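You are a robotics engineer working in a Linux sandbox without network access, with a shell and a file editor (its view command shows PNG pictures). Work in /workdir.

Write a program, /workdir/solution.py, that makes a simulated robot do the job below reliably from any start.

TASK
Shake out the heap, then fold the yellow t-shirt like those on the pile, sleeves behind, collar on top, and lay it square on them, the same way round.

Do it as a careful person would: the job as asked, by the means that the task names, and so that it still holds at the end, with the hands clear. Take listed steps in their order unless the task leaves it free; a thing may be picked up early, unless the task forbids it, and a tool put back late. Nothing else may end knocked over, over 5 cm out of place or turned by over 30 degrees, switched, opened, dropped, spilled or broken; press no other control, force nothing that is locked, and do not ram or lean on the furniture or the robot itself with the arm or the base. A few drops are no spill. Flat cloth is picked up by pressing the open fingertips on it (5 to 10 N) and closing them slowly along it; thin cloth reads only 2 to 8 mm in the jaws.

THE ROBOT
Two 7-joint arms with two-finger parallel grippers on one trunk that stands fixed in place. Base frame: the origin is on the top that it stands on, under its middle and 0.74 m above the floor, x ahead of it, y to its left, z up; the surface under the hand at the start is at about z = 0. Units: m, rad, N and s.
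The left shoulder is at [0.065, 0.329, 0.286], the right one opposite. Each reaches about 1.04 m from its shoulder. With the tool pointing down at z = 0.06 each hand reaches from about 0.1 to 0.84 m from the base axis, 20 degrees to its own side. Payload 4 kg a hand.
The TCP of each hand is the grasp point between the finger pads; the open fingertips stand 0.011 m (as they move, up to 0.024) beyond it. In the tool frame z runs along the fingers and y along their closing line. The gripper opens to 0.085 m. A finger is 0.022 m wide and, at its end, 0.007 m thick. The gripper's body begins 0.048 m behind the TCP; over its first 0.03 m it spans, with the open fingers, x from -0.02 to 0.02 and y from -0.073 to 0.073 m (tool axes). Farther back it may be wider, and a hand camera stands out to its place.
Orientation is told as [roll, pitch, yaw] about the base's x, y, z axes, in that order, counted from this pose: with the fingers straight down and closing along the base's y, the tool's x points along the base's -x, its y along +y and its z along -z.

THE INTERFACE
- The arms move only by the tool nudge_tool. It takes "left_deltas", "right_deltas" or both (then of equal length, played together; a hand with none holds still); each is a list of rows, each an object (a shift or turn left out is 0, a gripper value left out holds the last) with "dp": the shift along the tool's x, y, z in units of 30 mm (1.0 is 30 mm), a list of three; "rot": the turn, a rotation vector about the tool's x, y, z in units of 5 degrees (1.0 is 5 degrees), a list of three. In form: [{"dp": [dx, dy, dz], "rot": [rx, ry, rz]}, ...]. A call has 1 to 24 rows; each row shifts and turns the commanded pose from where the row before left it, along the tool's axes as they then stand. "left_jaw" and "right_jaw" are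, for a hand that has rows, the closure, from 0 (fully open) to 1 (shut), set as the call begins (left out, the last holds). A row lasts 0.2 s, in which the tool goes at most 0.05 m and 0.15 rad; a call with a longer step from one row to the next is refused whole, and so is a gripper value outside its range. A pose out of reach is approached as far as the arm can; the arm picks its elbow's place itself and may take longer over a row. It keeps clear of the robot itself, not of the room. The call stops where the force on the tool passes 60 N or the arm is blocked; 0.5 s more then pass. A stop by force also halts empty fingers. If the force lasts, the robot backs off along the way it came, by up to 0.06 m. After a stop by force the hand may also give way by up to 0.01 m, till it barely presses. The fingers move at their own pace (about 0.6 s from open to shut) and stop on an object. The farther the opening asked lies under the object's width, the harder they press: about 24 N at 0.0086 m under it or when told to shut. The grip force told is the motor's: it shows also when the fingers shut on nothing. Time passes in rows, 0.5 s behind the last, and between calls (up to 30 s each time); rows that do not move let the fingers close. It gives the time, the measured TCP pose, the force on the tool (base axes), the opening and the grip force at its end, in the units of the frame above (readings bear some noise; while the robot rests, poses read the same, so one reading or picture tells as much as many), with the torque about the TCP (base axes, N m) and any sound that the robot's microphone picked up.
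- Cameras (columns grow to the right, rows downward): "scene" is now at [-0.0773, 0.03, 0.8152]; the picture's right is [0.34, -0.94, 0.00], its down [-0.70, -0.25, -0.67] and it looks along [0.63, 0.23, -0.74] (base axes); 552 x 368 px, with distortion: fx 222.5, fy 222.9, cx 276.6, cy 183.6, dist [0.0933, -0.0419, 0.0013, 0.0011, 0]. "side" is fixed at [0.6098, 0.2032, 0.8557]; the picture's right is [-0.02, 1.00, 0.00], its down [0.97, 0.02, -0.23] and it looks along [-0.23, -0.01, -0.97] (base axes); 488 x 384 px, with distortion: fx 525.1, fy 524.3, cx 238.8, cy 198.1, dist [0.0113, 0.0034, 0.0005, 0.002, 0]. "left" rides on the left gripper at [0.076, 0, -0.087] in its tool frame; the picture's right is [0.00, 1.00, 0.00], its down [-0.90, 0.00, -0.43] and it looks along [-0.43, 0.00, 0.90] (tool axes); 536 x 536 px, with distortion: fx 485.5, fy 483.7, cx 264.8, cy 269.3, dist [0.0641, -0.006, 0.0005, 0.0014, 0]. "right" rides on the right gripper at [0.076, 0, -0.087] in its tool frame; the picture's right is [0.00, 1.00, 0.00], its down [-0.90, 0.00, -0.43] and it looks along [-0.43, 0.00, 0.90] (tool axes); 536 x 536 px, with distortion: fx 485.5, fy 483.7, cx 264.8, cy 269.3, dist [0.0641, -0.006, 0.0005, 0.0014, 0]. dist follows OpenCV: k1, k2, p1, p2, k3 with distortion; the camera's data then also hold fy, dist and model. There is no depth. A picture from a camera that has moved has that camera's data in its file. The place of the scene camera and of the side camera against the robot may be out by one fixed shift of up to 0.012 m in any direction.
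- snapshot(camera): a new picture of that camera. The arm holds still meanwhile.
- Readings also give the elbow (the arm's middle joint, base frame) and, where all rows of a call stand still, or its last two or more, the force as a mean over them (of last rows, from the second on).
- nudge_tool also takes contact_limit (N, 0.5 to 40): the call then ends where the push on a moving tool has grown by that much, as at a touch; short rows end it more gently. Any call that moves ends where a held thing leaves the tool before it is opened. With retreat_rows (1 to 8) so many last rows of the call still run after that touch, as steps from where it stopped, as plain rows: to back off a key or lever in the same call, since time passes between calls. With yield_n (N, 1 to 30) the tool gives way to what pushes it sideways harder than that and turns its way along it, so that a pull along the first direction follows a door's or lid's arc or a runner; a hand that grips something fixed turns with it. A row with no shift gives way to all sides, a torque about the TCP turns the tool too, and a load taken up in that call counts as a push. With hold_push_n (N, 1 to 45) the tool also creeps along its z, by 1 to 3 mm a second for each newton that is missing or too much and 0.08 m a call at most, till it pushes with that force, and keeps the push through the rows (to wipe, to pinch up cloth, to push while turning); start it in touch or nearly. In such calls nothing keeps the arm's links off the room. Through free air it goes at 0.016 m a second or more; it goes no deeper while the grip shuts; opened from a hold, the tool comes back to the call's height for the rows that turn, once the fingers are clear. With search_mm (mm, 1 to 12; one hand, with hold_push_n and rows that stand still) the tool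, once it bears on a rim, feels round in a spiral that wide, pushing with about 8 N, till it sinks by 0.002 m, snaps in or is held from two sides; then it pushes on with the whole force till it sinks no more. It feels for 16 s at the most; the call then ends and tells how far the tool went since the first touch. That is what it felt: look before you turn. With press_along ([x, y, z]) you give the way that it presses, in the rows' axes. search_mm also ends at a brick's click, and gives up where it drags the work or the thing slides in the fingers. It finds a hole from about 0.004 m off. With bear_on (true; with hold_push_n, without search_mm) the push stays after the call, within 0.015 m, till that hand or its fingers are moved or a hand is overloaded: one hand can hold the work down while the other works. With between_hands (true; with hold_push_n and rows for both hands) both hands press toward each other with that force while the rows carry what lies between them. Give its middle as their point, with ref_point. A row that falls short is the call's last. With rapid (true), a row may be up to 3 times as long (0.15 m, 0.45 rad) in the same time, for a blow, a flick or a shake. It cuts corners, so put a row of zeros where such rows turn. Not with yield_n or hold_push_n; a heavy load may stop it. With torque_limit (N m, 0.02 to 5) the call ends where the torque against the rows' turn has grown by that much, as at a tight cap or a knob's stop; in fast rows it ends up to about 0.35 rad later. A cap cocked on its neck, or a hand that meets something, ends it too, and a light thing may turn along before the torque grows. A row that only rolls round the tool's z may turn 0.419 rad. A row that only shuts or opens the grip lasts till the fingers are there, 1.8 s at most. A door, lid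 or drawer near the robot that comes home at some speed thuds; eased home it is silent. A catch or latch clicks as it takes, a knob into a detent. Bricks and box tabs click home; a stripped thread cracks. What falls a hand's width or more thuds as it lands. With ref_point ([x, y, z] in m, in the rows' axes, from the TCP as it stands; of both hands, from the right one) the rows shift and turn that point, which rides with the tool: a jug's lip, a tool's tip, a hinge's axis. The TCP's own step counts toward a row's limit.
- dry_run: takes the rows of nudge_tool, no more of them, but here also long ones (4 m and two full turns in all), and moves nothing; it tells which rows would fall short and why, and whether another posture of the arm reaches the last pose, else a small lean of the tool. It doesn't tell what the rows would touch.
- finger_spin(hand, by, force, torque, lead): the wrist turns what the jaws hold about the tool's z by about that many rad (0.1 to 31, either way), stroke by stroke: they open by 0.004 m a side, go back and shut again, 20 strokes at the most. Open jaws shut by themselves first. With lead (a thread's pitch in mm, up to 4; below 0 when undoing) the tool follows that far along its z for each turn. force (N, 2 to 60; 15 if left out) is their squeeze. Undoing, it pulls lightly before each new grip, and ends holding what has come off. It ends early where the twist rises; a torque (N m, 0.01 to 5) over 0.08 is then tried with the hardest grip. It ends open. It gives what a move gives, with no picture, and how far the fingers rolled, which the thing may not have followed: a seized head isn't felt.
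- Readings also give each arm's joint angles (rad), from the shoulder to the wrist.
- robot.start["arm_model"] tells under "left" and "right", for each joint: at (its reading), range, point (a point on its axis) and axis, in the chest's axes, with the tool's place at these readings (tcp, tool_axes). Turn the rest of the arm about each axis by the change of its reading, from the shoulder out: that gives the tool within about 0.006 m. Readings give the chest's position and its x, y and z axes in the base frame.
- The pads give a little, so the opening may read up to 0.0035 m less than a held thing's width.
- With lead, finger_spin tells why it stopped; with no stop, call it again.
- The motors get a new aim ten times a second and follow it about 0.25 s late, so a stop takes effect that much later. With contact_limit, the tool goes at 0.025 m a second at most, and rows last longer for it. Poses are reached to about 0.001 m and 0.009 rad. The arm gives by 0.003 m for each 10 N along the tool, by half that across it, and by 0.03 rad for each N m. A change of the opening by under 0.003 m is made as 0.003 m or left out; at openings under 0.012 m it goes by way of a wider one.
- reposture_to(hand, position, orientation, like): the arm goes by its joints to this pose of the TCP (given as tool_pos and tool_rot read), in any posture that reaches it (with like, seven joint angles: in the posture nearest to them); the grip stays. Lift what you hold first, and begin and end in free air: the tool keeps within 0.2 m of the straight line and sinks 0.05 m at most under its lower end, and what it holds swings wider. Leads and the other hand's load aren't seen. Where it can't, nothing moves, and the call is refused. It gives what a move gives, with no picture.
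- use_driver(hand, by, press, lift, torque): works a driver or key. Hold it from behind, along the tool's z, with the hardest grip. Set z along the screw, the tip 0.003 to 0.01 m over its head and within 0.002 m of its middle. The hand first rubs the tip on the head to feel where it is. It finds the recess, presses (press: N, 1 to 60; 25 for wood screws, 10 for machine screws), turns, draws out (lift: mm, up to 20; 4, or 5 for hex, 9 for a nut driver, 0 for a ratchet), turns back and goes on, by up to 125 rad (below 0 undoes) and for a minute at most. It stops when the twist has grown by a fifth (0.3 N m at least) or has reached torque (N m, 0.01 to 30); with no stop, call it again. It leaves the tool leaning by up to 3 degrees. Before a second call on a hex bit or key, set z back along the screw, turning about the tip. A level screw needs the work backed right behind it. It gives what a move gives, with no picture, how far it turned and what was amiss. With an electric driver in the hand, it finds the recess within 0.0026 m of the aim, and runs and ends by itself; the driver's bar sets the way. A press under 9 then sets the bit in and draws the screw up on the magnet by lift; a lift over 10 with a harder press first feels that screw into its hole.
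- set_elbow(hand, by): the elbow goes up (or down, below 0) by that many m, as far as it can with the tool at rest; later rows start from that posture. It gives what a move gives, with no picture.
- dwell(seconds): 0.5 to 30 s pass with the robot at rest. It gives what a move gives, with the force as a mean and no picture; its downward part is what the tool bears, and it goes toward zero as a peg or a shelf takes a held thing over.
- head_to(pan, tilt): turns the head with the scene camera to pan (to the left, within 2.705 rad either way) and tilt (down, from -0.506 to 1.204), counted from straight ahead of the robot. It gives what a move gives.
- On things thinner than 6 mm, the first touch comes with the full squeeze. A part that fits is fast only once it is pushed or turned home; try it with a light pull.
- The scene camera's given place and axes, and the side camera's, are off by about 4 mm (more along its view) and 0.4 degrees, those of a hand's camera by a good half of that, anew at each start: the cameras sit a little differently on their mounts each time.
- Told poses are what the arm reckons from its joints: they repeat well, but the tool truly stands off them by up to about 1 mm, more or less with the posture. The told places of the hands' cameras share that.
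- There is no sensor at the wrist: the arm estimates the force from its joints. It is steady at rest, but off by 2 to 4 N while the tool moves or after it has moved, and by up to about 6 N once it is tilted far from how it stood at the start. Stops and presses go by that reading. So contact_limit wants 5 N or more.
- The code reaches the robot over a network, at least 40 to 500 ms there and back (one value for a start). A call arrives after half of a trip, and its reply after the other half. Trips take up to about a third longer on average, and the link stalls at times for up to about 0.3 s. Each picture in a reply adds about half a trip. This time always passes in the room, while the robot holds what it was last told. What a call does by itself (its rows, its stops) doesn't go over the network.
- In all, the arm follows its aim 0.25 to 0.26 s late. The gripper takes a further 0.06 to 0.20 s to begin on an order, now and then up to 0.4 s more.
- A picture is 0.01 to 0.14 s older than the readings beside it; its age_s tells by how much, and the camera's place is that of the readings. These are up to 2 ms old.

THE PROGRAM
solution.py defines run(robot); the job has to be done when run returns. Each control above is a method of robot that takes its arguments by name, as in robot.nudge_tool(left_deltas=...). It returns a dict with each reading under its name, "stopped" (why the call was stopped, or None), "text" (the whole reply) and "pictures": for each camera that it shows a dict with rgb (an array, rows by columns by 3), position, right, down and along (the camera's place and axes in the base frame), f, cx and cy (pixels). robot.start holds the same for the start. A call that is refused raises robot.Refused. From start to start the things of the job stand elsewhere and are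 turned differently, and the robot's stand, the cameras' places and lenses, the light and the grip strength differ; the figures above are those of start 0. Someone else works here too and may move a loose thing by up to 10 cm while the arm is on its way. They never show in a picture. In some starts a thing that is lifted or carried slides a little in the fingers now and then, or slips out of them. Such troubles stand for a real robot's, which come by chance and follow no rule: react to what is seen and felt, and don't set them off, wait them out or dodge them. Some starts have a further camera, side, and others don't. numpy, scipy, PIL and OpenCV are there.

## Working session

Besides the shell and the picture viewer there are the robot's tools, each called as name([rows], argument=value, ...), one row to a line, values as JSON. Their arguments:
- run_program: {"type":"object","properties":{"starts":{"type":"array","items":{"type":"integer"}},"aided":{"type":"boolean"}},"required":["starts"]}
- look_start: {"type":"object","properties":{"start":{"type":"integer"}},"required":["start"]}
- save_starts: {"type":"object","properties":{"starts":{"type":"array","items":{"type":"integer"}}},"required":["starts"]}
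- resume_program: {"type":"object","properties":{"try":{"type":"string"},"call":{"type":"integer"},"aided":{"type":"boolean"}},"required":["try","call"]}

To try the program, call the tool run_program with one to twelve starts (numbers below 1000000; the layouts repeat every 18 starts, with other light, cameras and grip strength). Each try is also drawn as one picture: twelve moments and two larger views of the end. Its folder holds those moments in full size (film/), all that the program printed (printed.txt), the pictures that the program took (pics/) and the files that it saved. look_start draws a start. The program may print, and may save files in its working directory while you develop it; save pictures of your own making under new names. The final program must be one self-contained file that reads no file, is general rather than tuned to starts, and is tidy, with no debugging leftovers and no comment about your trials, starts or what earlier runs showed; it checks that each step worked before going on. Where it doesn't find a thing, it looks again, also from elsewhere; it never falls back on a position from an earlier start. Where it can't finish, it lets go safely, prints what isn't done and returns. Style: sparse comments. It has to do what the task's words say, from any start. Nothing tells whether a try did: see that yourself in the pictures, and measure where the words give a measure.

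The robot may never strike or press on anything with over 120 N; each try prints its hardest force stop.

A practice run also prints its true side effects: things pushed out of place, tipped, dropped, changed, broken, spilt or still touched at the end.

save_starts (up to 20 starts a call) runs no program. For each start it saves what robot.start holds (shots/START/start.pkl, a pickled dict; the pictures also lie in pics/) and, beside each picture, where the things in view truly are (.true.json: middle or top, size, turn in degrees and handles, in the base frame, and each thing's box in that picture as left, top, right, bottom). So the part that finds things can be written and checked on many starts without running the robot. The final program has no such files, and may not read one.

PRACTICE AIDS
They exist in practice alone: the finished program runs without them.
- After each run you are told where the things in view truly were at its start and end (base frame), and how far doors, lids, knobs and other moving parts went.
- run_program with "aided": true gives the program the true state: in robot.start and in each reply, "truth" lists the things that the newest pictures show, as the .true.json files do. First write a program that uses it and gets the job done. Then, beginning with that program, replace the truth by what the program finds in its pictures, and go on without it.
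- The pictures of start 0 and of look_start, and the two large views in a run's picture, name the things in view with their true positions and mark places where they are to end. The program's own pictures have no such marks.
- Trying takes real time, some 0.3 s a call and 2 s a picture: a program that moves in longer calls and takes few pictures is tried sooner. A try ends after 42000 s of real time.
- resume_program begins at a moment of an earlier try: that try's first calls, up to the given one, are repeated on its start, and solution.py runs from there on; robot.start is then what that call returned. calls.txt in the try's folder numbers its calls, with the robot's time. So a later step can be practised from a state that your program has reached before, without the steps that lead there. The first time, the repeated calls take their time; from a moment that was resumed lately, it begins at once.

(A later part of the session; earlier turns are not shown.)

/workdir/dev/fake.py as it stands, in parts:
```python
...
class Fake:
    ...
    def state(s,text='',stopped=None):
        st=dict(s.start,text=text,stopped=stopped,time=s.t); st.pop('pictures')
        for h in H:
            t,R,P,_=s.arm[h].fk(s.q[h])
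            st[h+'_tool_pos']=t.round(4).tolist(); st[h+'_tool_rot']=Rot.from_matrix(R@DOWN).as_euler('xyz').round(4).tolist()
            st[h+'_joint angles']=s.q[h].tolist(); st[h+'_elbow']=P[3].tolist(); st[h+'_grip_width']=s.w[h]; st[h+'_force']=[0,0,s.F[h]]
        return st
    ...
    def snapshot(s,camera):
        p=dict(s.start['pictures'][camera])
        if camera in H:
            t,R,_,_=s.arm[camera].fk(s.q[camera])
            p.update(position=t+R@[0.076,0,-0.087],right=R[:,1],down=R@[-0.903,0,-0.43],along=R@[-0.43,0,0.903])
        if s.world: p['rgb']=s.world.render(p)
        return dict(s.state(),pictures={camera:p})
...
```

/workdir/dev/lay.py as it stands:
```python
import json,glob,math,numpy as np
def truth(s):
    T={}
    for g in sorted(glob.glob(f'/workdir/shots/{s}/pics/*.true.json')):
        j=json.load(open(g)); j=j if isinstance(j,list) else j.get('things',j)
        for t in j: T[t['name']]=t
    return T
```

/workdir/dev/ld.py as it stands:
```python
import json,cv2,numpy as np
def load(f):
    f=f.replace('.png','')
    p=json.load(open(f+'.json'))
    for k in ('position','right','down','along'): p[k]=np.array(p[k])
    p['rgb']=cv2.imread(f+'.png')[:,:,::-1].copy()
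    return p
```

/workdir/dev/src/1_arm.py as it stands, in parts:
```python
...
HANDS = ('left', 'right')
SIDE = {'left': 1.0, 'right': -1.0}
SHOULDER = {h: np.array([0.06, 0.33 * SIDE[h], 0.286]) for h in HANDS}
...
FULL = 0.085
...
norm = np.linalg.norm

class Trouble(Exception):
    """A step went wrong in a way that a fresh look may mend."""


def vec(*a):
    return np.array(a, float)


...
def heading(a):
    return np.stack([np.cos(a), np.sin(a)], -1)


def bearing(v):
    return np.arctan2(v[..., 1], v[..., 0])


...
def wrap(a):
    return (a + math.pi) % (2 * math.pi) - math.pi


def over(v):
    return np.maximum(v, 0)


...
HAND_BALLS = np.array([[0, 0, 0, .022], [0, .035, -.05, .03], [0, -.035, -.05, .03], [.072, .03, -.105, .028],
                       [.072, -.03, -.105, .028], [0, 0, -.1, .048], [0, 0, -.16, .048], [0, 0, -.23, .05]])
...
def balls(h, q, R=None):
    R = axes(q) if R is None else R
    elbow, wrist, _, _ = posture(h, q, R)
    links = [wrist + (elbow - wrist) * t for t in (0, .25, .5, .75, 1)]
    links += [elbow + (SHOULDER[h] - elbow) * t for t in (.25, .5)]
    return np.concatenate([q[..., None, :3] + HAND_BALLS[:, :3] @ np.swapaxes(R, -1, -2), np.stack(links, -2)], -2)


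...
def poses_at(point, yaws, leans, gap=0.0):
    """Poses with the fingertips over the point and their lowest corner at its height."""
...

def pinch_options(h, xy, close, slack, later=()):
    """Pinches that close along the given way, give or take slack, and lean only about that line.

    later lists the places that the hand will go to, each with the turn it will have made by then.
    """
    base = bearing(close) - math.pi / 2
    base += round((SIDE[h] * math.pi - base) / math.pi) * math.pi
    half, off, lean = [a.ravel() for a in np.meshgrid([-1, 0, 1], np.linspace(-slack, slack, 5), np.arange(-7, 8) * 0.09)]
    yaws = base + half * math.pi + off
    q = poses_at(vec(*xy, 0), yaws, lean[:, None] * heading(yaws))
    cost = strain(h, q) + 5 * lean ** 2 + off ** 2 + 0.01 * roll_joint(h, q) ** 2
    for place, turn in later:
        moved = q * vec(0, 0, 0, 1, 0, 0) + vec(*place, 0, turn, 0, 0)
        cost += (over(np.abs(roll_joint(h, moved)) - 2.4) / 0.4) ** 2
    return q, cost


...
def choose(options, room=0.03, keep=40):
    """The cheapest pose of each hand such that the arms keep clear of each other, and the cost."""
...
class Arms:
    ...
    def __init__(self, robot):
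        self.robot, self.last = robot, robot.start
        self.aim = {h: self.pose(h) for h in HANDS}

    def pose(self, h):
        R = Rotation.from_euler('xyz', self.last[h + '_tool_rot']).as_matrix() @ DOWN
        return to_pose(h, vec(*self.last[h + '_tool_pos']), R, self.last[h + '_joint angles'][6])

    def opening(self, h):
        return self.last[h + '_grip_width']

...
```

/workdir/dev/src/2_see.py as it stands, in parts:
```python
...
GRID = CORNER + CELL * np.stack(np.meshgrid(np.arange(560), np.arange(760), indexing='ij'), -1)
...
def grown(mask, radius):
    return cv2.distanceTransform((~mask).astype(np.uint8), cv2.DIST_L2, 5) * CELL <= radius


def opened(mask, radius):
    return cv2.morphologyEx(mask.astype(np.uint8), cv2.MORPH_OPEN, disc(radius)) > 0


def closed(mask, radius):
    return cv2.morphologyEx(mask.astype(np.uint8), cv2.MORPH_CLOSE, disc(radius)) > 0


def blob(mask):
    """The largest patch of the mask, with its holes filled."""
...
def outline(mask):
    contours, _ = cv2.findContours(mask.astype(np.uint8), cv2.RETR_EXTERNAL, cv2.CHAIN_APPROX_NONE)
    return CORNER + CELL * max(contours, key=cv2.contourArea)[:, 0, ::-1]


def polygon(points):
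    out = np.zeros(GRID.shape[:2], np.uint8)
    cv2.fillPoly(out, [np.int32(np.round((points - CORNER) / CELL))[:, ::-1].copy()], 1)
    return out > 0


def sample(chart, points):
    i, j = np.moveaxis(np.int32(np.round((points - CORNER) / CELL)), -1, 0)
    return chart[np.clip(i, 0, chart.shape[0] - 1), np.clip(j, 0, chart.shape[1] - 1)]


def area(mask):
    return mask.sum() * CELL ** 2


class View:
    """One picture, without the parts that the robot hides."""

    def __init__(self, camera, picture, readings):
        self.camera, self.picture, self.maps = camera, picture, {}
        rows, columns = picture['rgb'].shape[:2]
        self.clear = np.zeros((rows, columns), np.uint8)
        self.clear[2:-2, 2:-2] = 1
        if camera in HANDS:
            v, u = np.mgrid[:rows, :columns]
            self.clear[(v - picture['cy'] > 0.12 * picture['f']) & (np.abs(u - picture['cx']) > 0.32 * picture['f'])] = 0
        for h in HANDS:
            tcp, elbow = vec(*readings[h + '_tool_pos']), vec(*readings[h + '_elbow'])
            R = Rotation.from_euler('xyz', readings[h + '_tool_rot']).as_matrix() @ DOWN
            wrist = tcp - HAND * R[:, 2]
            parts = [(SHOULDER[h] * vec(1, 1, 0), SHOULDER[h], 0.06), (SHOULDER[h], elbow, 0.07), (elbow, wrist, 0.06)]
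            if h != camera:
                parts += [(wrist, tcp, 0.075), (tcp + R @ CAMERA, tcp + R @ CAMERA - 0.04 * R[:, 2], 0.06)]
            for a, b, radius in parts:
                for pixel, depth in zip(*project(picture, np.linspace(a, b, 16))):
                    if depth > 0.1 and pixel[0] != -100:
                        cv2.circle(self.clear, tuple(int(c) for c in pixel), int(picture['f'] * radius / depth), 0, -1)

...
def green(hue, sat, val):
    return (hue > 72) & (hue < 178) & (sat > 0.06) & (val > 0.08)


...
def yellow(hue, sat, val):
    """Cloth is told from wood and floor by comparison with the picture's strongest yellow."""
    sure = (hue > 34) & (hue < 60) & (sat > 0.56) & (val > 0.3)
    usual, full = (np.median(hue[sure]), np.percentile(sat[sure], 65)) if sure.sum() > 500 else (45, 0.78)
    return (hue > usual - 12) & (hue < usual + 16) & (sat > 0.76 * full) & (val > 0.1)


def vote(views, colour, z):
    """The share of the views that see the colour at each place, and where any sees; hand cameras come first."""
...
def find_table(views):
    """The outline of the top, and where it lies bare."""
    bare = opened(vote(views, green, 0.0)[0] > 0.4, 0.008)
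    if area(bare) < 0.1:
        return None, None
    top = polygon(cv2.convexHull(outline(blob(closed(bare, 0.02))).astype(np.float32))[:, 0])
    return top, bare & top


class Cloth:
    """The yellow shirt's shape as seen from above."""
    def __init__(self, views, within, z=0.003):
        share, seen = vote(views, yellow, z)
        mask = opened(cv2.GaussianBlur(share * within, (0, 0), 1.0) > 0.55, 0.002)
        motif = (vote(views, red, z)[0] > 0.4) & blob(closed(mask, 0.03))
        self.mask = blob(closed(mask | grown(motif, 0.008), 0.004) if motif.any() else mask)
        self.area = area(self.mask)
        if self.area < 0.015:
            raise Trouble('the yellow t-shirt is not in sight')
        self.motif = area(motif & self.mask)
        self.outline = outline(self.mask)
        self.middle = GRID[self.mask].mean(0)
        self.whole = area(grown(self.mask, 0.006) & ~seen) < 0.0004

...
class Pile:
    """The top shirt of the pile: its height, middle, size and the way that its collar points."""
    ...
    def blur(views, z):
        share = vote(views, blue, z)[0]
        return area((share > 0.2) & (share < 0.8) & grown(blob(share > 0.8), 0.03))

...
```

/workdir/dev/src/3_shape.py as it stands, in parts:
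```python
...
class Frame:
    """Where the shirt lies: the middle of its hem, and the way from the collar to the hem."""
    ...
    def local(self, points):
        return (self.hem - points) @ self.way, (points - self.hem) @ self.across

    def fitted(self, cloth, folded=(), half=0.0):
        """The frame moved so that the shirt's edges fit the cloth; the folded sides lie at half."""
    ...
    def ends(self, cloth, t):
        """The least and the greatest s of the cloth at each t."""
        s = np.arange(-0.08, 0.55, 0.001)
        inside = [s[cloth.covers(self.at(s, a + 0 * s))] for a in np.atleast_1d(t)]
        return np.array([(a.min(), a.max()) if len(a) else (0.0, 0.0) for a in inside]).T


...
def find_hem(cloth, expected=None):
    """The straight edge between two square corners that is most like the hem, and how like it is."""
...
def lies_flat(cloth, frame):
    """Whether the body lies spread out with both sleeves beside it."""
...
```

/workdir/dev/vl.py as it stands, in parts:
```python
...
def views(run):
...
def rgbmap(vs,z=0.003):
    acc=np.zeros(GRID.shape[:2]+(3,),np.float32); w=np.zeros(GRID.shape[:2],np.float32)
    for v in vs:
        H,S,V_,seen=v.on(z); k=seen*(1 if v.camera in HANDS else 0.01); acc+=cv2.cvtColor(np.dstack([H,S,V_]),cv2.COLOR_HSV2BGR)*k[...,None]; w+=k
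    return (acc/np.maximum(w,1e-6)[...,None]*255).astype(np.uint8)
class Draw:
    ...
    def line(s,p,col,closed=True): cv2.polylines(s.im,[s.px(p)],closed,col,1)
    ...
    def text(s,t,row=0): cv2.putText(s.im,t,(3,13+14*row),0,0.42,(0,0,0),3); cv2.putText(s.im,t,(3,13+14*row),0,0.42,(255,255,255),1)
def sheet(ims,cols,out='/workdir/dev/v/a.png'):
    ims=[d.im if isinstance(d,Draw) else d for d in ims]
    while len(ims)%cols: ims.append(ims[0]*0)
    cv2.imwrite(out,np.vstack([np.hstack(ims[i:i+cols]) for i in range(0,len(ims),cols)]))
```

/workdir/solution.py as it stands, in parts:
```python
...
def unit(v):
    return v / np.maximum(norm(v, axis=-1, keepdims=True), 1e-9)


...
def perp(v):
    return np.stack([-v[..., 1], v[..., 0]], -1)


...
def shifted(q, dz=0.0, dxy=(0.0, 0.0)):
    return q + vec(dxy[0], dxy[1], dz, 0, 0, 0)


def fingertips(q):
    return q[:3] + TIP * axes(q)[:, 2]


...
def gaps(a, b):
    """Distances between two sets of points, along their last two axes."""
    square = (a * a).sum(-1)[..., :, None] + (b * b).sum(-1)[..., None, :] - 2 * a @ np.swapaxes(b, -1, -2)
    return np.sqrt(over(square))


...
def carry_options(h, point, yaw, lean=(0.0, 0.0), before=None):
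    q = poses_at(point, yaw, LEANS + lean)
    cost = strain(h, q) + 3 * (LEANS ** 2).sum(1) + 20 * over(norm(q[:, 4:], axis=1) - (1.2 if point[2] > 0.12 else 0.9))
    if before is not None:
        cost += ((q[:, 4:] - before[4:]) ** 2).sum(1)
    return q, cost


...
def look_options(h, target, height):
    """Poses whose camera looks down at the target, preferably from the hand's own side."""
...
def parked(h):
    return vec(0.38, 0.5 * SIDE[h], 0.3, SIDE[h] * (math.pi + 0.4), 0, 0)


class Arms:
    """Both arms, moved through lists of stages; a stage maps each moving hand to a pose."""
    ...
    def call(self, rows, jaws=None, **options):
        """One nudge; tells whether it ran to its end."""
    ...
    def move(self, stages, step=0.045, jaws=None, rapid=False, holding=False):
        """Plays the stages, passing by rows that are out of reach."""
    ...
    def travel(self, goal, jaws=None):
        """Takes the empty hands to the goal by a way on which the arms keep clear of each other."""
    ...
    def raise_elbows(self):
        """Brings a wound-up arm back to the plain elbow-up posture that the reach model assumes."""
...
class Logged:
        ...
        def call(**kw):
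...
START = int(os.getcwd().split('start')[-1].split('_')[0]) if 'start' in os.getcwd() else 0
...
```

View /workdir/dev/v/a.png

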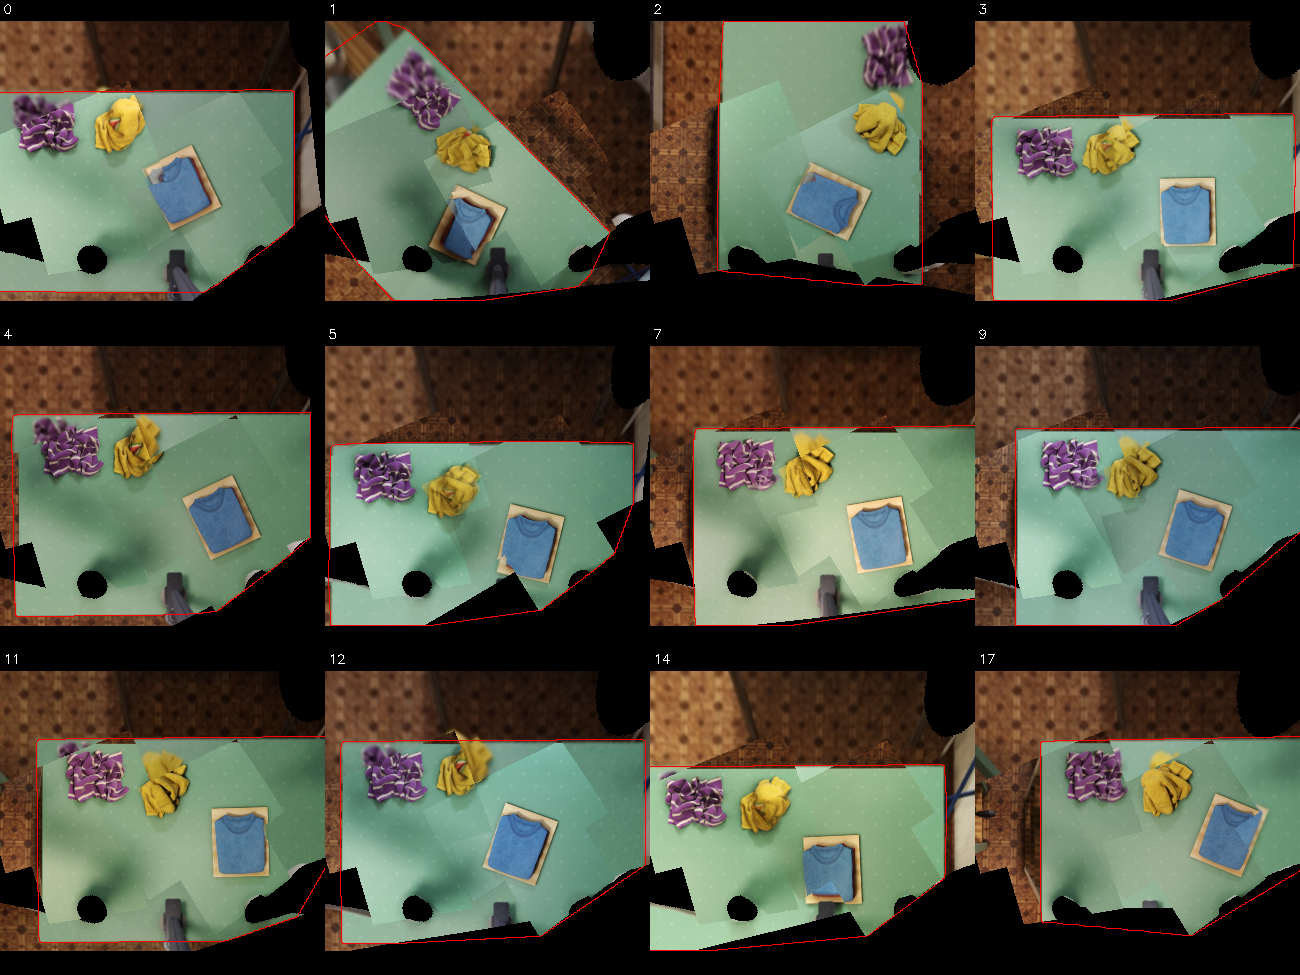

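```bash
cd /workdir/dev/src; python3 - <<'E'
import re
s=open('1_arm.py').read()
s=s.replace('''class Trouble(Exception):
    """A step went wrong in a way that a fresh look may mend."""
''','''class Trouble(Exception):
    """A step went wrong in a way that a fresh look may mend."""


class Missed(Trouble):
    """The cloth was not taken and lies undisturbed."""
''')
s=s.replace('''def pinch_options(h, xy, close, slack, later=()):
    """Pinches that close along the given way, give or take slack, and lean only about that line.

    later lists the places that the hand will go to, each with the turn it will have made by then.
    """
    base = bearing(close) - math.pi / 2
    base += round((SIDE[h] * math.pi - base) / math.pi) * math.pi
    half, off, lean = [a.ravel() for a in np.meshgrid([-1, 0, 1], np.linspace(-slack, slack, 5), np.arange(-7, 8) * 0.09)]
    yaws = base + half * math.pi + off
    q = poses_at(vec(*xy, 0), yaws, lean[:, None] * heading(yaws))
''','''def pinch_options(h, xy, inward, slack, later=(), scoop=0.0, gap=0.0):
    """Pinches that close along the inward way, give or take slack, with the outer finger a little lower.

    later lists the places that the hand will go to, each with the turn it will have made by then.
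    """
    base = bearing(inward) - math.pi / 2
    base += round((SIDE[h] * math.pi - base) / math.pi) * math.pi
    half, off, lean = [a.ravel() for a in np.meshgrid([-1, 0, 1], np.linspace(-slack, slack, 5), np.arange(-7, 8) * 0.09)]
    yaws = base + half * math.pi + off
    q = poses_at(vec(*xy, 0), yaws, lean[:, None] * heading(yaws) + scoop * heading(bearing(inward) + off), gap)
''')
s=s.replace('''def over(v):''','''def swing(old, new):
    """The turn between two lines from the right hand to the left that doesn't cross the arms."""
    return wrap(bearing(new) - math.pi / 2) - wrap(bearing(old) - math.pi / 2)


def over(v):''')
s=s.replace('''    def opening(self, h):''','''    def settle(self, readings):
        """Takes the aims afresh from readings made at rest."""
        self.last = {**self.last, **readings}
        self.aim = {h: self.pose(h) for h in HANDS}

    def opening(self, h):''')
s=s.replace('''        self.robot, self.last = robot, robot.start
        self.aim = {h: self.pose(h) for h in HANDS}
''','''        self.robot, self.last, self.aim = robot, {}, {}
        self.settle(robot.start)
''')
open('1_arm.py','w').write(s)
s=open('2_see.py').read()
s=s.replace('''        mask = opened(cv2.GaussianBlur(share * within, (0, 0), 1.0) > 0.55, 0.002)
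        motif = (vote(views, red, z)[0] > 0.4) & blob(closed(mask, 0.03))
        self.mask = blob(closed(mask | grown(motif, 0.008), 0.004) if motif.any() else mask)
        self.area = area(self.mask)
        if self.area < 0.015:
            raise Trouble('the yellow t-shirt is not in sight')
''','''        mask = opened(cv2.GaussianBlur(share * within, (0, 0), 1.0) > 0.55, 0.002)
        if area(blob(mask)) < 0.012:
            raise Trouble('the yellow t-shirt is not in sight')
        motif = opened(vote(views, red, z)[0] > 0.4, 0.004) & hull(blob(mask))
        self.mask = blob(closed(mask | grown(motif, 0.008), 0.004) if motif.any() else mask)
        self.area = area(self.mask)
''')
s=s.replace('''def sample(chart, points):''','''def hull(mask):
    return polygon(cv2.convexHull(outline(mask).astype(np.float32))[:, 0])


def sample(chart, points):''')
s=s.replace('''    top = polygon(cv2.convexHull(outline(blob(closed(bare, 0.02))).astype(np.float32))[:, 0])
    return top, bare & top
''','''    return hull(closed(bare, 0.02))
''').replace('''        return None, None
''','''        raise Trouble('the table is not in sight')
''').replace('"""The outline of the top, and where it lies bare."""','"""Where the table\'s top is."""')
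s=s.replace('''    def __init__(self, camera, picture, readings):
        self.camera, self.picture, self.maps = camera, picture, {}
''','''    def __init__(self, camera, picture, readings):
        self.camera, self.picture, self.maps = camera, picture, {}
''').replace('''            self.clear[(v - picture['cy'] > 0.12 * picture['f']) & (np.abs(u - picture['cx']) > 0.32 * picture['f'])] = 0
''','''            between = 0.32 if readings.get(camera + '_grip_width', FULL) > 0.08 else -1
            self.clear[(v - picture['cy'] > 0.12 * picture['f']) & (np.abs(u - picture['cx']) > between * picture['f'])] = 0
''')
open('2_see.py','w').write(s)
E
cat > 4_plan.py <<'E'


FOLD = 0.094                      # half the packet's width
CUFFS, HEM_SPAN = 0.40, 0.285     # between the hands while they hold the shirt up
HANG = {'cuffs': 0.31, 'hem': 0.425}

# For each way of laying the shirt: half its outline, then the edges to be pinched as (s, t) of both hands.
SPREAD = {
    'cuffs': ([(-0.015, 0.17), (0.2, 0.175), (0.26, 0.22), (0.33, 0.22)], [((0, 0.14), (0, -0.14))]),
    'hem': ([(-0.01, 0.165), (0.22, 0.175), (0.25, 0.21), (0.37, 0.22), (0.445, 0.06)],
            [((0.02, 0.158), (0.35, 0.21)), ((0.02, -0.158), (0.35, -0.21)),
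             ((0.425, 0.068), (0.425, -0.068)), ((-0.015, 0.065), (-0.015, -0.065))]),
}


class Room:
    """The table's top and where other things stand on it."""

    def __init__(self, views):
        self.top = find_table(views)
        self.things = np.zeros_like(self.top)

    def update(self, views, cloth):
        bare, seen = vote(views, green, 0.0)
        hidden = (vote(views, yellow, 0.003)[0] > 0.2) | grown(cloth.mask, 0.004)
        self.things = np.where(seen & ~hidden, opened(self.top & seen & ~hidden & (bare < 0.3), 0.008), self.things)

    def weigh(self, h, options):
        """Adds to each pose's cost how near the hand comes to the table and the things on it."""
        q, cost = options
        hand = balls(h, q)[:, 1:len(HAND_BALLS)]
        level = 0.062 * sample(self.things, hand[..., None, :2] + heading(np.arange(6)) * 0.025).any(-1)
        return q, cost + (over(level + 0.004 + HAND_BALLS[1:, 3] - hand[..., 2]).max(1) / 0.006) ** 2

    def crowding(self, kind, way):
        """For each place of the shirt's hem, on a 1 cm grid, how much of it would lie badly."""
        cost = (2.0 * grown(self.things, 0.008) + 0.8 * ~self.top).astype(np.float32)
        for post in (*SHOULDER.values(), vec(0.02, 0, 0), vec(0.07, 0, 0)):
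            cost[norm(GRID - post[:2], axis=-1) < 0.06] = 4
        cost = cv2.blur(cost, (5, 5))[::5, ::5]
        for w in way:
            half, pinches = SPREAD[kind]
            frame = Frame(np.zeros(2), w)
            kernel = np.zeros((111, 111), np.float32)
            points = frame.at(*np.array(half + [(s, -t) for s, t in half[::-1]]).T)
            cv2.fillPoly(kernel, [np.int32(np.round(points / 0.01 + 55))[:, ::-1].copy()], 1)
            for s, t in np.reshape(pinches, (-1, 2)):
                cv2.circle(kernel, tuple(int(c) for c in np.round(frame.at(s, t)[::-1] / 0.01 + 55)), 2, 4, -1)
            yield cv2.filter2D(cost, -1, kernel, borderType=cv2.BORDER_REPLICATE) / 20

    def pinch_cost(self, a, b, inward, either):
        ways = [(a, b), (b, a)] if either else [(a, b)]
        return min(choose({h: self.weigh(h, pinch_options(h, p, inward, 0.3)) for h, p in zip(HANDS, pair)}, keep=25)[1]
                   for pair in ways)

    def cost(self, frame, kind):
        """How hard the arms would find the pinches on a shirt that lies there."""
        return sum(self.pinch_cost(frame.at(*a), frame.at(*b), frame.way if a[0] == b[0] else frame.across, a[0] != b[0])
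                   for a, b in SPREAD[kind][1])

    def place(self, kind, held, mirrored=False):
        """The best frame to lay the shirt in; the hands let go at s = held, the left one at t > 0 unless mirrored."""
        half = (CUFFS if held else HEM_SPAN) / 2 * (-1 if mirrored else 1)
        ways, hems = heading(np.radians(np.arange(0, 360, 10))), GRID[::5, ::5]
        rough = np.array(list(self.crowding(kind, ways)))
        crowd = rough.copy()

        def reach(h, frame, s, t):
            radius = norm(frame.at(s, t) - SHOULDER[h][:2], axis=-1)
            return (over(radius - 0.68) / 0.06) ** 2 + (over(0.24 - radius) / 0.05) ** 2

        for chart, way in zip(rough, ways):
            frame = Frame(hems, way)
            for a, b in SPREAD[kind][1] + [((held, half), (held, -half))]:
                straight = reach('left', frame, *a) + reach('right', frame, *b)
                if a[0] == b[0]:
                    chart += straight + 8 * over(-0.1 - way[0] * np.sign(a[1]))
                else:
                    chart += np.minimum(straight, reach('left', frame, *b) + reach('right', frame, *a))
        best, found = np.inf, None
        for _ in range(24):
            k, i, j = np.unravel_index(rough.argmin(), rough.shape)
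            if rough[k, i, j] > best - 0.3:
                break
            frame = Frame(hems[i, j], ways[k])
            cost = crowd[k, i, j] + self.cost(frame, kind)
            cost += self.pinch_cost(frame.at(held, half), frame.at(held, -half), frame.way, False) / 2
            if cost < best:
                best, found = cost, frame
            rough[k, max(i - 4, 0):i + 5, max(j - 4, 0):j + 5] = np.inf
        return found, best
E
cd ..; cat > p2.py <<'E'
from vl import *
import time
ims=[]
for run in sorted(glob.glob('../runs/007*')):
    S=int(run.split('start')[1]); vs=views(run); R=Room(vs[:3]); C=Cloth(vs[5:7],grown(R.top,0.03)); R.update(vs[:3],C); R.update(vs[5:7],C)
    im=rgbmap(vs[:3]); im[R.things]//=2
    d=Draw(im,(0.45,0.05),0.55,0.58); d.text(str(S%18))
    for n,(kind,held,col) in enumerate((('cuffs',0.31,(255,0,0)),('hem',0,(0,0,255)))):
        t0=time.time(); F,c=R.place(kind,held); h=SPREAD[kind][0]; d.line(F.at(*np.array(h+[(s,-t) for s,t in h[::-1]]).T),col)
        d.text('%.1f (%.1f) %.0f %.1fs'%(c,R.cost(F,kind),math.degrees(bearing(F.way)),time.time()-t0),n+1)
    ims.append(d)
sheet(ims,4)
E
python3 p2.py
```

```text
(no output)
```

View /workdir/dev/v/a.png

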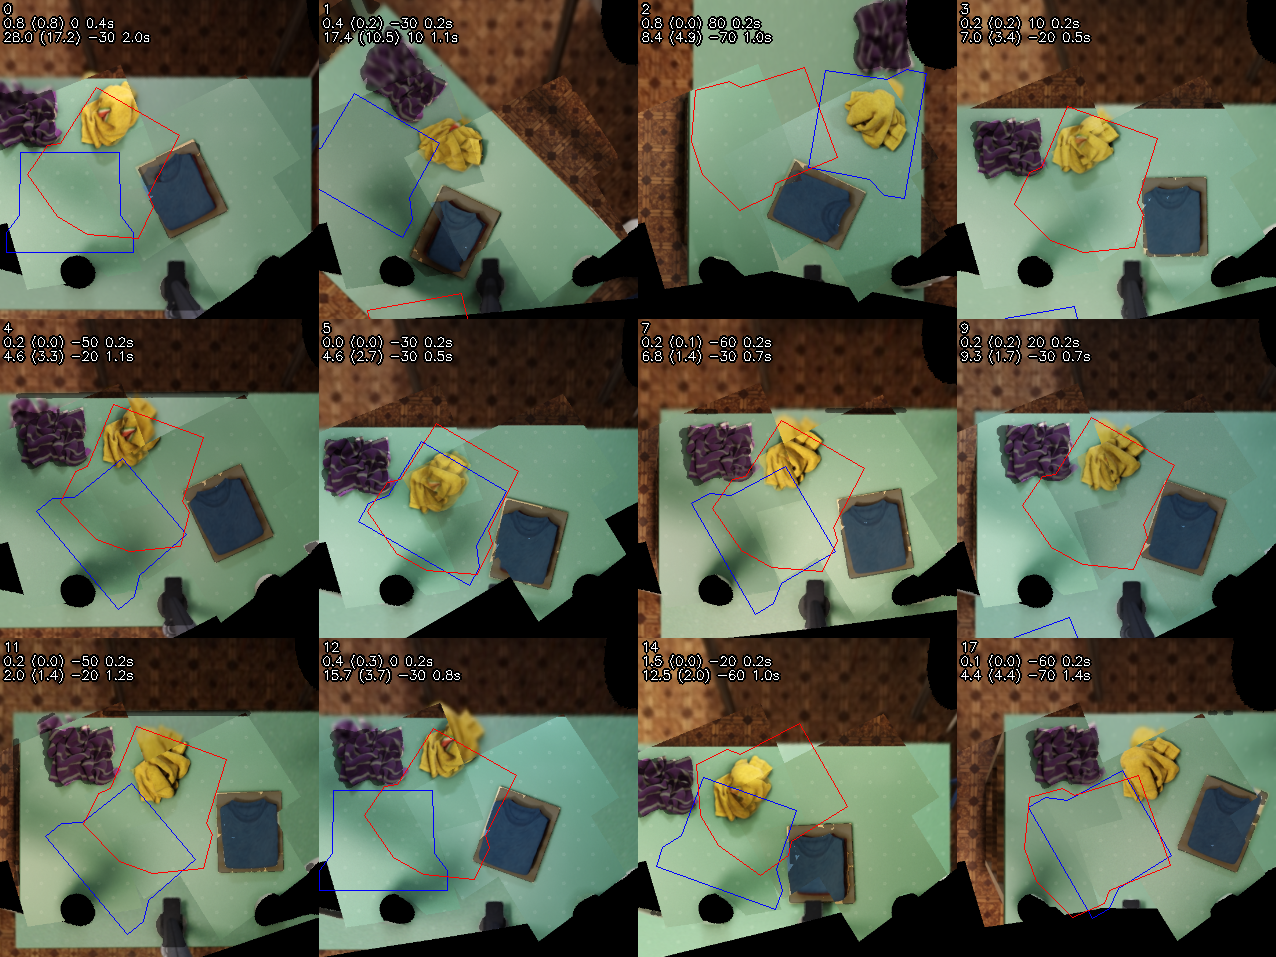

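```bash
cd /workdir/dev/src; python3 - <<'E'
s=open('4_plan.py').read()
s=s.replace("cost = (2.0 * grown(self.things, 0.008) + 0.8 * ~self.top).astype(np.float32)","cost = (3.0 * grown(self.things, 0.004) + 0.8 * ~self.top + 3 * (GRID[..., 0] < 0.02)).astype(np.float32)")
s=s.replace('''    def place(self, kind, held, mirrored=False):''','''    def place(self, kind, held, near, mirrored=False):''')
s=s.replace('''            frame = Frame(hems, way)
''','''            frame = Frame(hems, way)
            chart += 4 * norm(frame.at(0.2) - near, axis=-1) ** 2
''').replace('''        crowd = rough.copy()

''','''        crowd = rough.copy()

''').replace("cost = crowd[k, i, j] + self.cost(frame, kind)","cost = crowd[k, i, j] + 4 * norm(frame.at(0.2) - near) ** 2 + self.cost(frame, kind)")
open('4_plan.py','w').write(s)
E
cat > 5_job.py <<'E'


class Job:
    def __init__(self, robot):
        self.robot, self.arms = robot, Arms(robot)
        self.room = self.cloth = self.pile = self.frame = None
        self.line, self.yaws = None, {}

    def view(self, camera):
        reply = self.robot.snapshot(camera=camera)
        return View(camera, reply['pictures'][camera], self.arms.last)

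    def look(self, left, right=None, height=0.58):
        targets = {'left': left, 'right': left if right is None else right}
        self.arms.travel(choose({h: look_options(h, targets[h], height) for h in HANDS}, 0.06)[0], {h: FULL for h in HANDS})
        self.arms.raise_elbows()
        self.arms.settle({})
        return [self.view(h) for h in HANDS]

    def survey(self):
        views = self.look(vec(0.35, 0.42), vec(0.35, -0.15)) + [self.view('scene')]
        self.room = Room(views)
        self.cloth = Cloth(views, grown(self.room.top, 0.03))
        self.room.update(views, self.cloth)
        self.pile = Pile(views, 0.05)

    def see_pile(self):
        self.pile = Pile(self.look(self.pile.middle, height=0.5))

    def see_cloth(self, near=None, z=0.003):
        near = self.cloth.middle if near is None else near
        for _ in range(3):
            views = self.look(near)
            try:
                self.cloth = Cloth(views, grown(self.room.top, 0.03), z)
            except Trouble:
                self.survey()
            else:
                if self.cloth.whole:
                    break
            near = self.cloth.middle
        self.room.update(views, self.cloth)

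    def check_unmoved(self, edges):
        """Compares what the hovering hands see with the last look."""
        for h, edge in edges.items():
            *hsv, seen = self.view(h).on(0.003)
            rim = grown(self.cloth.mask, 0.01) & grown(~self.cloth.mask, 0.01)
            near = seen & ~rim & (norm(GRID - edge, axis=-1) < 0.07)
            bare = green(*hsv)
            wrong = near & np.where(self.cloth.mask, bare, yellow(*hsv))
            if area(wrong) > 0.0015:
                raise Missed('the shirt has been moved')

    def pinch(self, grips, gap=0.03, later=None, hover=0.08, thick=0.002, scoop=0.08, slack=0.3):
        """Takes the cloth at its edge; grips gives each hand's point on the edge and the way inward."""
        arms = self.arms
        low = choose({h: self.room.weigh(h, pinch_options(h, edge + inward * (gap / 2 - 0.003), inward, slack,
                                                          later[h] if later else (), scoop, gap))
                      for h, (edge, inward) in grips.items()})[0]
        goal = {h: shifted(low[h], hover) if h in low else parked(h) for h in HANDS}
        arms.travel(goal, {h: gap for h in low})
        self.check_unmoved({h: grips[h][0] for h in low})
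        arms.move([{h: shifted(low[h], thick + dz) for h in low} for dz in (0.012, 0.001)], [0.04, 0.006])
        # The hand slides inward by what its inner finger will come back, so that closing doesn't drag the shirt.
        rows = [{h: shifted(arms.aim[h], 0, grips[h][1] * gap * k) for h in low} for k in (0, 0, 0, 0.25, 0.5)]
        arms.call(rows, hold_push_n=7)
        arms.call([{h: arms.aim[h] for h in low}], {h: 0.0 for h in low})
        if min(arms.opening(h) for h in low) < 0.0008:
            arms.move([{h: shifted(arms.aim[h], dz) for h in low} for dz in (0.002, 0.004, 0.08)], jaws={h: gap for h in low})
            raise Missed('a pinch came up empty')
        self.yaws = {h: low[h][3] for h in low}
        if len(low) == 2:
            self.line = unit(low['left'][:2] - low['right'][:2])

    def poses(self, points, lean=(0.0, 0.0), turn=0.0, before=None):
        before = before or self.arms.aim
        return choose({h: self.room.weigh(h, carry_options(h, points[h], self.yaws[h] + turn, lean, before[h]))
                       for h in points}, 0.02)[0]

    def route(self, stops):
        """Stages for both hands on one edge; a stop is its middle, the line to the left hand, span, height and lean."""
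        stages, before = [], None
        for middle, line, span, z, lean in stops:
            points = {h: vec(*(middle + SIDE[h] * line * span / 2), z) for h in HANDS}
            before = self.poses(points, lean, swing(self.line, line), before)
            stages.append(before)
        return stages

    def held(self):
        tips = [fingertips(self.arms.aim[h])[:2] for h in HANDS]
        return (tips[0] + tips[1]) / 2, norm(tips[0] - tips[1])

    def turning(self, start, end, line, span, z):
        """Stops that carry the hanging shirt from start to end and turn it to the line."""
        turn = swing(self.line, line)
        return [(start + (end - start) * k, heading(bearing(self.line) + turn * k), span, z, (0, 0))
                for k in np.linspace(0, 1, 2 + int(abs(turn) / 0.5))]

    def check_held(self):
        if min(self.arms.opening(h) for h in self.yaws) < 0.0005:
            raise Trouble('the shirt slipped out')

    def let_go(self, away, gap=0.03):
        """Opens, and draws the fingers out from under the cloth's edge."""
        arms, hands = self.arms, list(self.yaws)
        stages = [{h: shifted(arms.aim[h], dz, away * d) for h in hands}
                  for dz, d in ((0.003, 0), (0.006, 0), (0.009, 0.002), (0.02, 0.02), (0.045, 0.03), (0.12, 0.03))]
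        arms.move(stages, jaws={h: gap for h in hands})

    def lay(self, grips, span, hang, end, way, line, gap, hover=0.08):
        """Lifts the shirt by two points, shakes it, and draws it down along the way till the hands are at end."""
        arms = self.arms
        start, top = end - way * (hang + 0.035), hang + 0.045
        turn = swing(grips['left'][0] - grips['right'][0], line)
        self.pinch(grips, gap, {h: [(p + SIDE[h] * line * span / 2, turn) for p in (start, end)] for h in HANDS}, hover,
                   slack=0.5)
        middle, narrow = self.held()
        centre, aloft = self.cloth.middle, (start + end) / 2
        up = [((2 * middle + centre) / 3, self.line, min(narrow, span), 0.13, (0, 0))]
        arms.move(self.route(up + self.turning(centre, aloft, line, span, top)), holding=True)
        self.check_held()
        arms.move(self.route([(aloft + way * d, line, span, top, (0, 0)) for d in (0.05, -0.05, 0.05, -0.05, 0.05, 0)]),
                  0.149, rapid=True, holding=True)
        self.check_held()
        arms.move(self.route([(start, line, span, hang + 0.02, (0, 0)), (start + way * 0.05, line, span, hang - 0.04, (0, 0)),
                              (end - way * 0.04, line, span, 0.03, -0.3 * way), (end, line, span, 0.005, -0.5 * way)]),
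                  [0.045, 0.045, 0.045, 0.02], holding=True)
        self.let_go(way)

    def shake_out(self):
        points = self.cloth.outline
        a, b = points[list(np.unravel_index(gaps(points, points).argmax(), (len(points),) * 2))]
        a, b = (a, b) if a[1] > b[1] else (b, a)
        inward = unit(b - a)
        frame = self.room.place('cuffs', HANG['cuffs'], self.cloth.middle)[0]
        self.lay({'left': (a, inward), 'right': (b, -inward)}, CUFFS, HANG['cuffs'], frame.at(HANG['cuffs']),
                 -frame.way, frame.across, 0.035, hover=0.13)
        self.frame = frame
        self.see_cloth(frame.at(0.16))

    def lay_from_hem(self, hem):
        grips = {}
        for h in HANDS:
            corner = self.cloth.tip(hem.at(0, SIDE[h] * HALF), hem.way + SIDE[h] * hem.across, 0.05)
            inner = corner - SIDE[h] * hem.across * 0.016 - hem.way * 0.03
            edge = self.cloth.edge(inner, hem.way, 0.05)
            grips[h] = (inner + hem.way * 0.03 if edge is None else edge, -hem.way)
        frame = self.room.place('hem', 0, self.cloth.middle)[0]
        self.lay(grips, HEM_SPAN, HANG['hem'], frame.at(0.015), frame.way, frame.across, 0.03)
        self.frame = frame
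        self.see_cloth(frame.at(LENGTH / 2))

    def spread(self):
        """Gets the shirt to lie flat on its front."""
        self.see_cloth()
        for _ in range(6):
            hem, score = find_hem(self.cloth, self.frame)
            try:
                if score < 0.75:
                    self.shake_out()
                    continue
                self.frame = hem.fitted(self.cloth)
                if lies_flat(self.cloth, self.frame):
                    return
                self.lay_from_hem(hem)
            except Missed:
                self.see_cloth()
        raise Trouble('the shirt would not lie flat')

    def fold_over(self, ends, way, z=0.012, lean=0.5, rise=0.42):
        """Takes the held edge over in an arc, along the way, to each hand's end."""
        starts = {h: fingertips(self.arms.aim[h])[:2] for h in ends}
        stages, before = [], None
        for k in np.arange(1, 7) / 6:
            ahead, height = (1 - math.cos(k * math.pi)) / 2, rise * math.sin(k * math.pi)
            points = {h: vec(*(starts[h] + (ends[h] - starts[h]) * ahead), z * k + height * norm(ends[h] - starts[h]))
                      for h in ends}
            before = self.poses(points, -way * lean * k * k, before=before)
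            stages.append(before)
        self.arms.move(stages, 0.035, holding=True)
        self.check_held()
        self.let_go(way)

    def side_edges(self, side):
        """Where to take one side: at the hem and at the sleeve."""
        frame = self.frame
        tip = self.cloth.tip(frame.at(0.36, side * SLEEVE), side * frame.across - 0.6 * frame.way, 0.08)
        s = vec(0.02, np.clip(frame.local(tip)[0] - 0.022, 0.31, 0.37))
        return frame.at(s, side * frame.side(self.cloth, side, s))

    def fold_side(self, side, edges):
        frame, inward = self.frame, -side * self.frame.across
        ways = [dict(zip(hands, edges)) for hands in (HANDS, HANDS[::-1])]
        edges = min(ways, key=lambda way: choose({h: self.room.weigh(h, pinch_options(h, p, inward, 0.3))
                                                  for h, p in way.items()})[1])
        self.pinch({h: (p, inward) for h, p in edges.items()})
        tips = {h: fingertips(self.arms.aim[h])[:2] for h in edges}
        self.fold_over({h: p + inward * (2 * (side * frame.local(p)[1] - FOLD) - 0.006) for h, p in tips.items()}, inward)
E
cd ..; cat > x2.py <<'E'


class Dev(Job):
    def note(s,*a): s.robot.note(*a)
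    def refit(s,folded):
        s.see_cloth(s.frame.at(LENGTH/2)); old=s.frame; s.frame=s.frame.fitted(s.cloth,folded,FOLD); f=s.frame
        S=np.arange(0.02,0.41,0.04)
        s.note('frame',f.hem.round(3),round(math.degrees(bearing(f.way)),1),'moved',np.round(old.local(f.at(0.2)),3),'\n#  sides',*[(f.side(s.cloth,k,S)*1000).round().astype(int) for k in (1,-1)],'\n#  ends',*(f.ends(s.cloth,np.linspace(-.08,.08,5))*1000).round().astype(int))
    def retry(s,f,folded):
        for i in range(3):
            try: return f()
            except Missed as e:
                s.note('missed',e); s.refit(folded)
        raise Trouble('missed thrice')
    def shoulders(s,gap,later=None):
        f=s.frame; t=vec(0.068,-0.068); top=f.ends(s.cloth,t)[1]
        s.pinch({h:(f.at(a,b),f.way) for h,a,b in zip(HANDS,top,t)},gap,later,thick=0.004)
        return f.local(s.held()[0])[0]
    def later(s,way):
        P=s.pile; turn=swing(perp(way),perp(P.way))
        return {h:[(P.middle+P.way*d+SIDE[h]*perp(P.way)*0.068,turn) for d in (-0.1,0.1)] for h in HANDS}
    def cross(s):
        f=s.frame; grip=s.shoulders(0.035); end=-0.015+(LENGTH-grip)
        s.fold_over({h:f.at(end,f.local(fingertips(s.arms.aim[h])[:2])[1]) for h in HANDS},f.way,0.016,0.6)
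    def t1(s):
        f=s.frame; P=s.pile; grip=s.shoulders(0.042,s.later(f.way)); u=P.way; line=perp(u); mid,span=s.held(); top=P.top; hang=grip+0.005
        far=P.middle+u*0.098; near=P.middle-u*0.108; end=P.middle+u*(0.111-(LENGTH-grip)); O=(0,0)
        up=[(f.at(grip*(1-0.75*k*k)),s.line,span,grip*k,O) for k in (0.25,0.5,0.75)]
        s.arms.move(s.route(up+s.turning(f.at(0.03),far+u*0.015,line,span,hang+top+0.025)),0.04,holding=True); s.check_held()
        s.view('scene')
        rest=hang-0.21
        s.arms.move(s.route([(far+u*0.012,line,span,top+hang+0.005,O),(far-u*0.03,line,span,top+hang-0.022,O),(near+u*0.0,line,span,top+rest+0.012,O)]),0.03,holding=True)
        s.view('scene')
        s.arms.move(s.route([(near+u*0.06,line,span,top+rest-0.025,O),(end-u*0.035,line,span,top+0.06,-0.35*u),(end,line,span,top+0.016,-0.6*u)]),0.03,holding=True)
        s.view('scene'); s.let_go(u)
    def t2(s,how):
        f=s.frame; P=s.pile; u=P.way; line=perp(u); top=P.top; O=(0,0)
        lo,hi=f.ends(s.cloth,np.linspace(-0.07,0.07,15)); tip,fold=lo.min(),np.median(hi)
        t=vec(0.066,-0.066); e=f.ends(s.cloth,t)[0]; s.note('packet',tip,fold,e)
        if how=='a': s.pinch({h:(f.at(a,b),-f.way) for h,a,b in zip(HANDS,e,t)},0.048,s.later(f.way),thick=0.007,scoop=0.17)
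        if how=='b': s.pinch({h:(f.at(a+0.014,b),-f.way) for h,a,b in zip(HANDS,e,t)},0.04,s.later(f.way),thick=0.008,scoop=0)
        if how=='c':
            a=e.mean()+0.028; s.pinch({h:(f.at(a,SIDE[h]*f.side(s.cloth,SIDE[h],a)[0]),-SIDE[h]*f.across) for h in HANDS},0.035,s.later(f.way),thick=0.007,scoop=0.25)
        mid,span=s.held(); grip=f.local(mid)[0]; hang=fold-grip; L=fold-tip
        near=P.middle-u*L/2; end=near+u*hang; lean=0.1 if how=='c' else 0.6
        up=[(f.at(fold-hang*math.cos(a)*0.92),s.line,span,hang*math.sin(a)*0.92,O) for a in (0.35,0.7,1.1)]
        s.arms.move(s.route(up+s.turning(f.at(fold),near,line,span,hang+top+0.035)),0.035,holding=True); s.check_held()
        s.view('scene')
        arc=[(near+u*hang*math.cos(a)*k,line,span,top+0.008+hang*math.sin(a)*k,-u*lean*math.cos(a)) for a,k in ((1.45,1.0),(1.1,0.94),(0.7,0.93),(0.3,0.96))]
        s.arms.move(s.route(arc+[(end,line,span,top+0.012,-u*lean)]),0.03,holding=True)
        s.view('scene'); s.let_go(0*u if how=='c' else u,0.04)
def run(robot):
    robot=Logged(robot); g=Dev(robot); v=VARIANT[START]
    try:
        g.survey(); g.see_pile(); P=g.pile; g.note('pile',P.middle,P.way,P.top,P.length,P.width)
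        g.spread(); g.note('flat'); folded=()
        for side in (1,-1):
            if v[0]=='2': g.retry(lambda:g.fold_side(side,g.side_edges(side)),folded)
            else:
                for i in ((1,0) if v[0]=='s' else (0,1)):
                    g.retry(lambda:g.fold_side(side,g.side_edges(side)[i:i+1]),folded)
                    if i==(1 if v[0]=='s' else 0): g.see_cloth()
            folded+=(side,); g.refit(folded)
        if v[1]=='1': g.retry(g.t1,folded)
        else:
            g.retry(g.cross,folded); g.see_cloth(g.frame.at(0.1),0.006); g.t2(v[1])
        g.look(g.pile.middle,height=0.45)
    except Trouble as e:
        g.note('TROUBLE',e); g.view('scene')
VARIANT={28:'21',46:'2a',64:'2b',82:'2c',47:'21',65:'2a',83:'2c',53:'21',71:'sa',89:'h1',100:'s1',101:'ha'}
E
cat > mk.sh <<'E'
cat /workdir/dev/src/[1-8]*.py /workdir/dev/$1 > /workdir/solution.py
E
cat > world.py <<'E'
# scripted paper world: the outline follows what the job means to do
import numpy as np,cv2,math,pickle,lay,json
class World:
    def __init__(s,S,m):
        s.m=m; T=lay.truth(S%18); s.T=T; st=pickle.load(open(f'/workdir/shots/{S%18}/start.pkl','rb'))
        vs=[m.View(c,p,st) for c,p in st['pictures'].items()]; s.table=m.outline(m.find_table(vs))[::5]
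        b=T['folded blue t-shirt']; s.pc=np.array(b['centre'][:2]); s.pu=m.heading(math.radians(b['yaw']+90))
        tw=T['purple towel']['centre'][:2] if 'purple towel' in T else {2:(0.82,-0.25),16:(0.598,0.273)}[S%18]
        s.towel=np.array(tw)+np.array([[1,1],[1,-1],[-1,-1],[-1,1]])*[0.1,0.115]
        y=T['yellow t-shirt']; c=np.array(y['own_corners'])[2:,:2]; a=m.unit(c[1]-c[0]); n=m.perp(a); mid=c.mean(0); n=n*np.sign(n@(np.array(y['neck'][:2])-mid))
        s.cloth=mid+np.array([(-.122,0),(-.07,.08),(.05,.09),(.122,0),(.06,-.08),(-.05,-.07)])@np.array([a,n]); s.z=0.002
    def shape(s,frame,left,right=None):
        right=right or left; s.cloth=frame.at(*np.array(left+[(a,-b) for a,b in right[::-1]]).T)
    def jaw(s,f,h,w): return max(w,0.003)
    def step(s,f): pass
    def render(s,p):
        m=s.m; im=np.zeros_like(p['rgb']); im[:]=(90,55,35)
        def fill(P,z,col):
            P=np.concatenate([np.linspace(a,b,12) for a,b in zip(P,np.roll(P,-1,0))]); X=np.c_[P,0*P[:,0]+z]
            q=dict(p); d=X-q['position']; dep=np.maximum(d@q['along'],0.05); x=d@q['right']/dep; y=d@q['down']/dep
            k=1+q['dist'][0]*np.minimum(x*x+y*y,1)+q['dist'][1]*np.minimum(x*x+y*y,1)**2
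            cv2.fillPoly(im,[np.int32(np.c_[x*k*q['f']+q['cx'],y*k*q['fy']+q['cy']]*16)],col,shift=4)
        R=np.array([s.pu,m.perp(s.pu)]); sq=np.array([[1,1],[1,-1],[-1,-1],[-1,1]])
        fill(s.table,0,(130,190,150)); fill(s.towel,0.01,(110,50,120)); fill(s.pc+(sq*[.135,.11])@R,0.01,(220,190,140))
        fill(s.pc+np.array([(.1,.09),(.109,.05),(.095,0),(.109,-.05),(.1,-.09),(-.109,-.09),(-.109,.09)])@R,0.044,(70,120,180))
        fill(s.cloth,s.z,(220,175,40)); return im
FLAT=[(0,.158),(.26,.166),(.27,.205),(.366,.21),(.394,.137),(.426,.064),(.436,.054),(.421,0.001)]
STRIP=[(0,.094),(.412,.094),(.426,.064),(.436,.054),(.421,0.001)]
def hook(m,W):
    J=m.Dev if hasattr(m,'Dev') else m.Job; W.done=set()
    lay0,fold0,go0=J.lay,J.fold_over,J.let_go
    def lay_(s,grips,span,hang,end,way,line,*a,**k):
        lay0(s,grips,span,hang,end,way,line,*a,**k)
        if hang<0.35: W.shape(m.Frame(end-way*hang,-way),[(0,.158),(.2,.165),(.28,.21),(.32,.2)])
        else: W.f=m.Frame(end+way*0.015,way); W.shape(W.f,FLAT)
        W.z=0.002
    def fold_(s,ends,way,*a,**k):
        fold0(s,ends,way,*a,**k)
        if abs(way@W.f.way)>0.8: W.shape(W.f,[(-.002,.001),(-.015,.054),(0,.094),(.205,.094)])
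        else:
            k=-np.sign(way@W.f.across); W.n=getattr(W,'n',0)+len(ends)
            if W.n%2==0: W.done.add(k); W.shape(W.f,*[STRIP if k in W.done else FLAT for k in (1,-1)])
    def go_(s,away,*a,**k):
        tips=[m.fingertips(s.arms.aim[h]) for h in s.yaws]; go0(s,away,*a,**k)
        if tips[0][2]>0.045: W.shape(m.Frame(W.pc+W.pu*0.096,W.pu),[(-.002,.001),(-.015,.054),(0,.094),(.205,.094)]); W.z=0.055
    J.lay,J.fold_over,J.let_go=lay_,fold_,go_
E
cat > t1.py <<'E'
import sys,os,time; sys.path.insert(0,'/workdir'); sys.path.insert(0,'/workdir/dev')
import importlib, fake, world
for S in map(int,sys.argv[1:]):
    d=f'/tmp/f_start{S}'; os.makedirs(d,exist_ok=True); os.chdir(d); t0=time.time()
    import solution as m; importlib.reload(m)
    W=world.World(S,m); world.hook(m,W); f=fake.Fake(S,m,W)
    m.run(f); print(S,'layout',S%18,'sim %.0f s, cpu %.0f s'%(f.t,time.time()-t0),'\n'+os.popen('grep -E "WARN|REFUSED|TROUBLE|missed" log.txt | cut -c1-170').read().rstrip())
E
sh mk.sh x2.py; python3 t1.py 28 46 82 71
```

```text
28 layout 10 sim 113 s, cpu 7 s 
39 [60.6|5] nudge retry/<lambda>/fold_side/pinch/travel 17  WARN clearance -0.009
57 [82.8|6] nudge retry/<lambda>/fold_side/fold_over/let_go 7  WARN right hand out of reach row 7 0.010 0.05
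46 layout 10 sim 125 s, cpu 8 s 
39 [60.6|5] nudge retry/<lambda>/fold_side/pinch/travel 17  WARN clearance -0.009
57 [82.8|6] nudge retry/<lambda>/fold_side/fold_over/let_go 7  WARN right hand out of reach row 7 0.010 0.05
82 layout 10 sim 125 s, cpu 8 s 
39 [60.6|5] nudge retry/<lambda>/fold_side/pinch/travel 17  WARN clearance -0.009
57 [82.8|6] nudge retry/<lambda>/fold_side/fold_over/let_go 7  WARN right hand out of reach row 7 0.010 0.05
71 layout 17 sim 153 s, cpu 10 s 
83 [116.3|8] nudge retry/cross/shoulders/pinch/travel 5  WARN clearance -0.014
86 [117.8|8] nudge retry/cross/shoulders/pinch 4  WARN clearance -0.005
89 [124.7|8] nudge retry/cross/fold_over 18  WARN clearance 0.006
```

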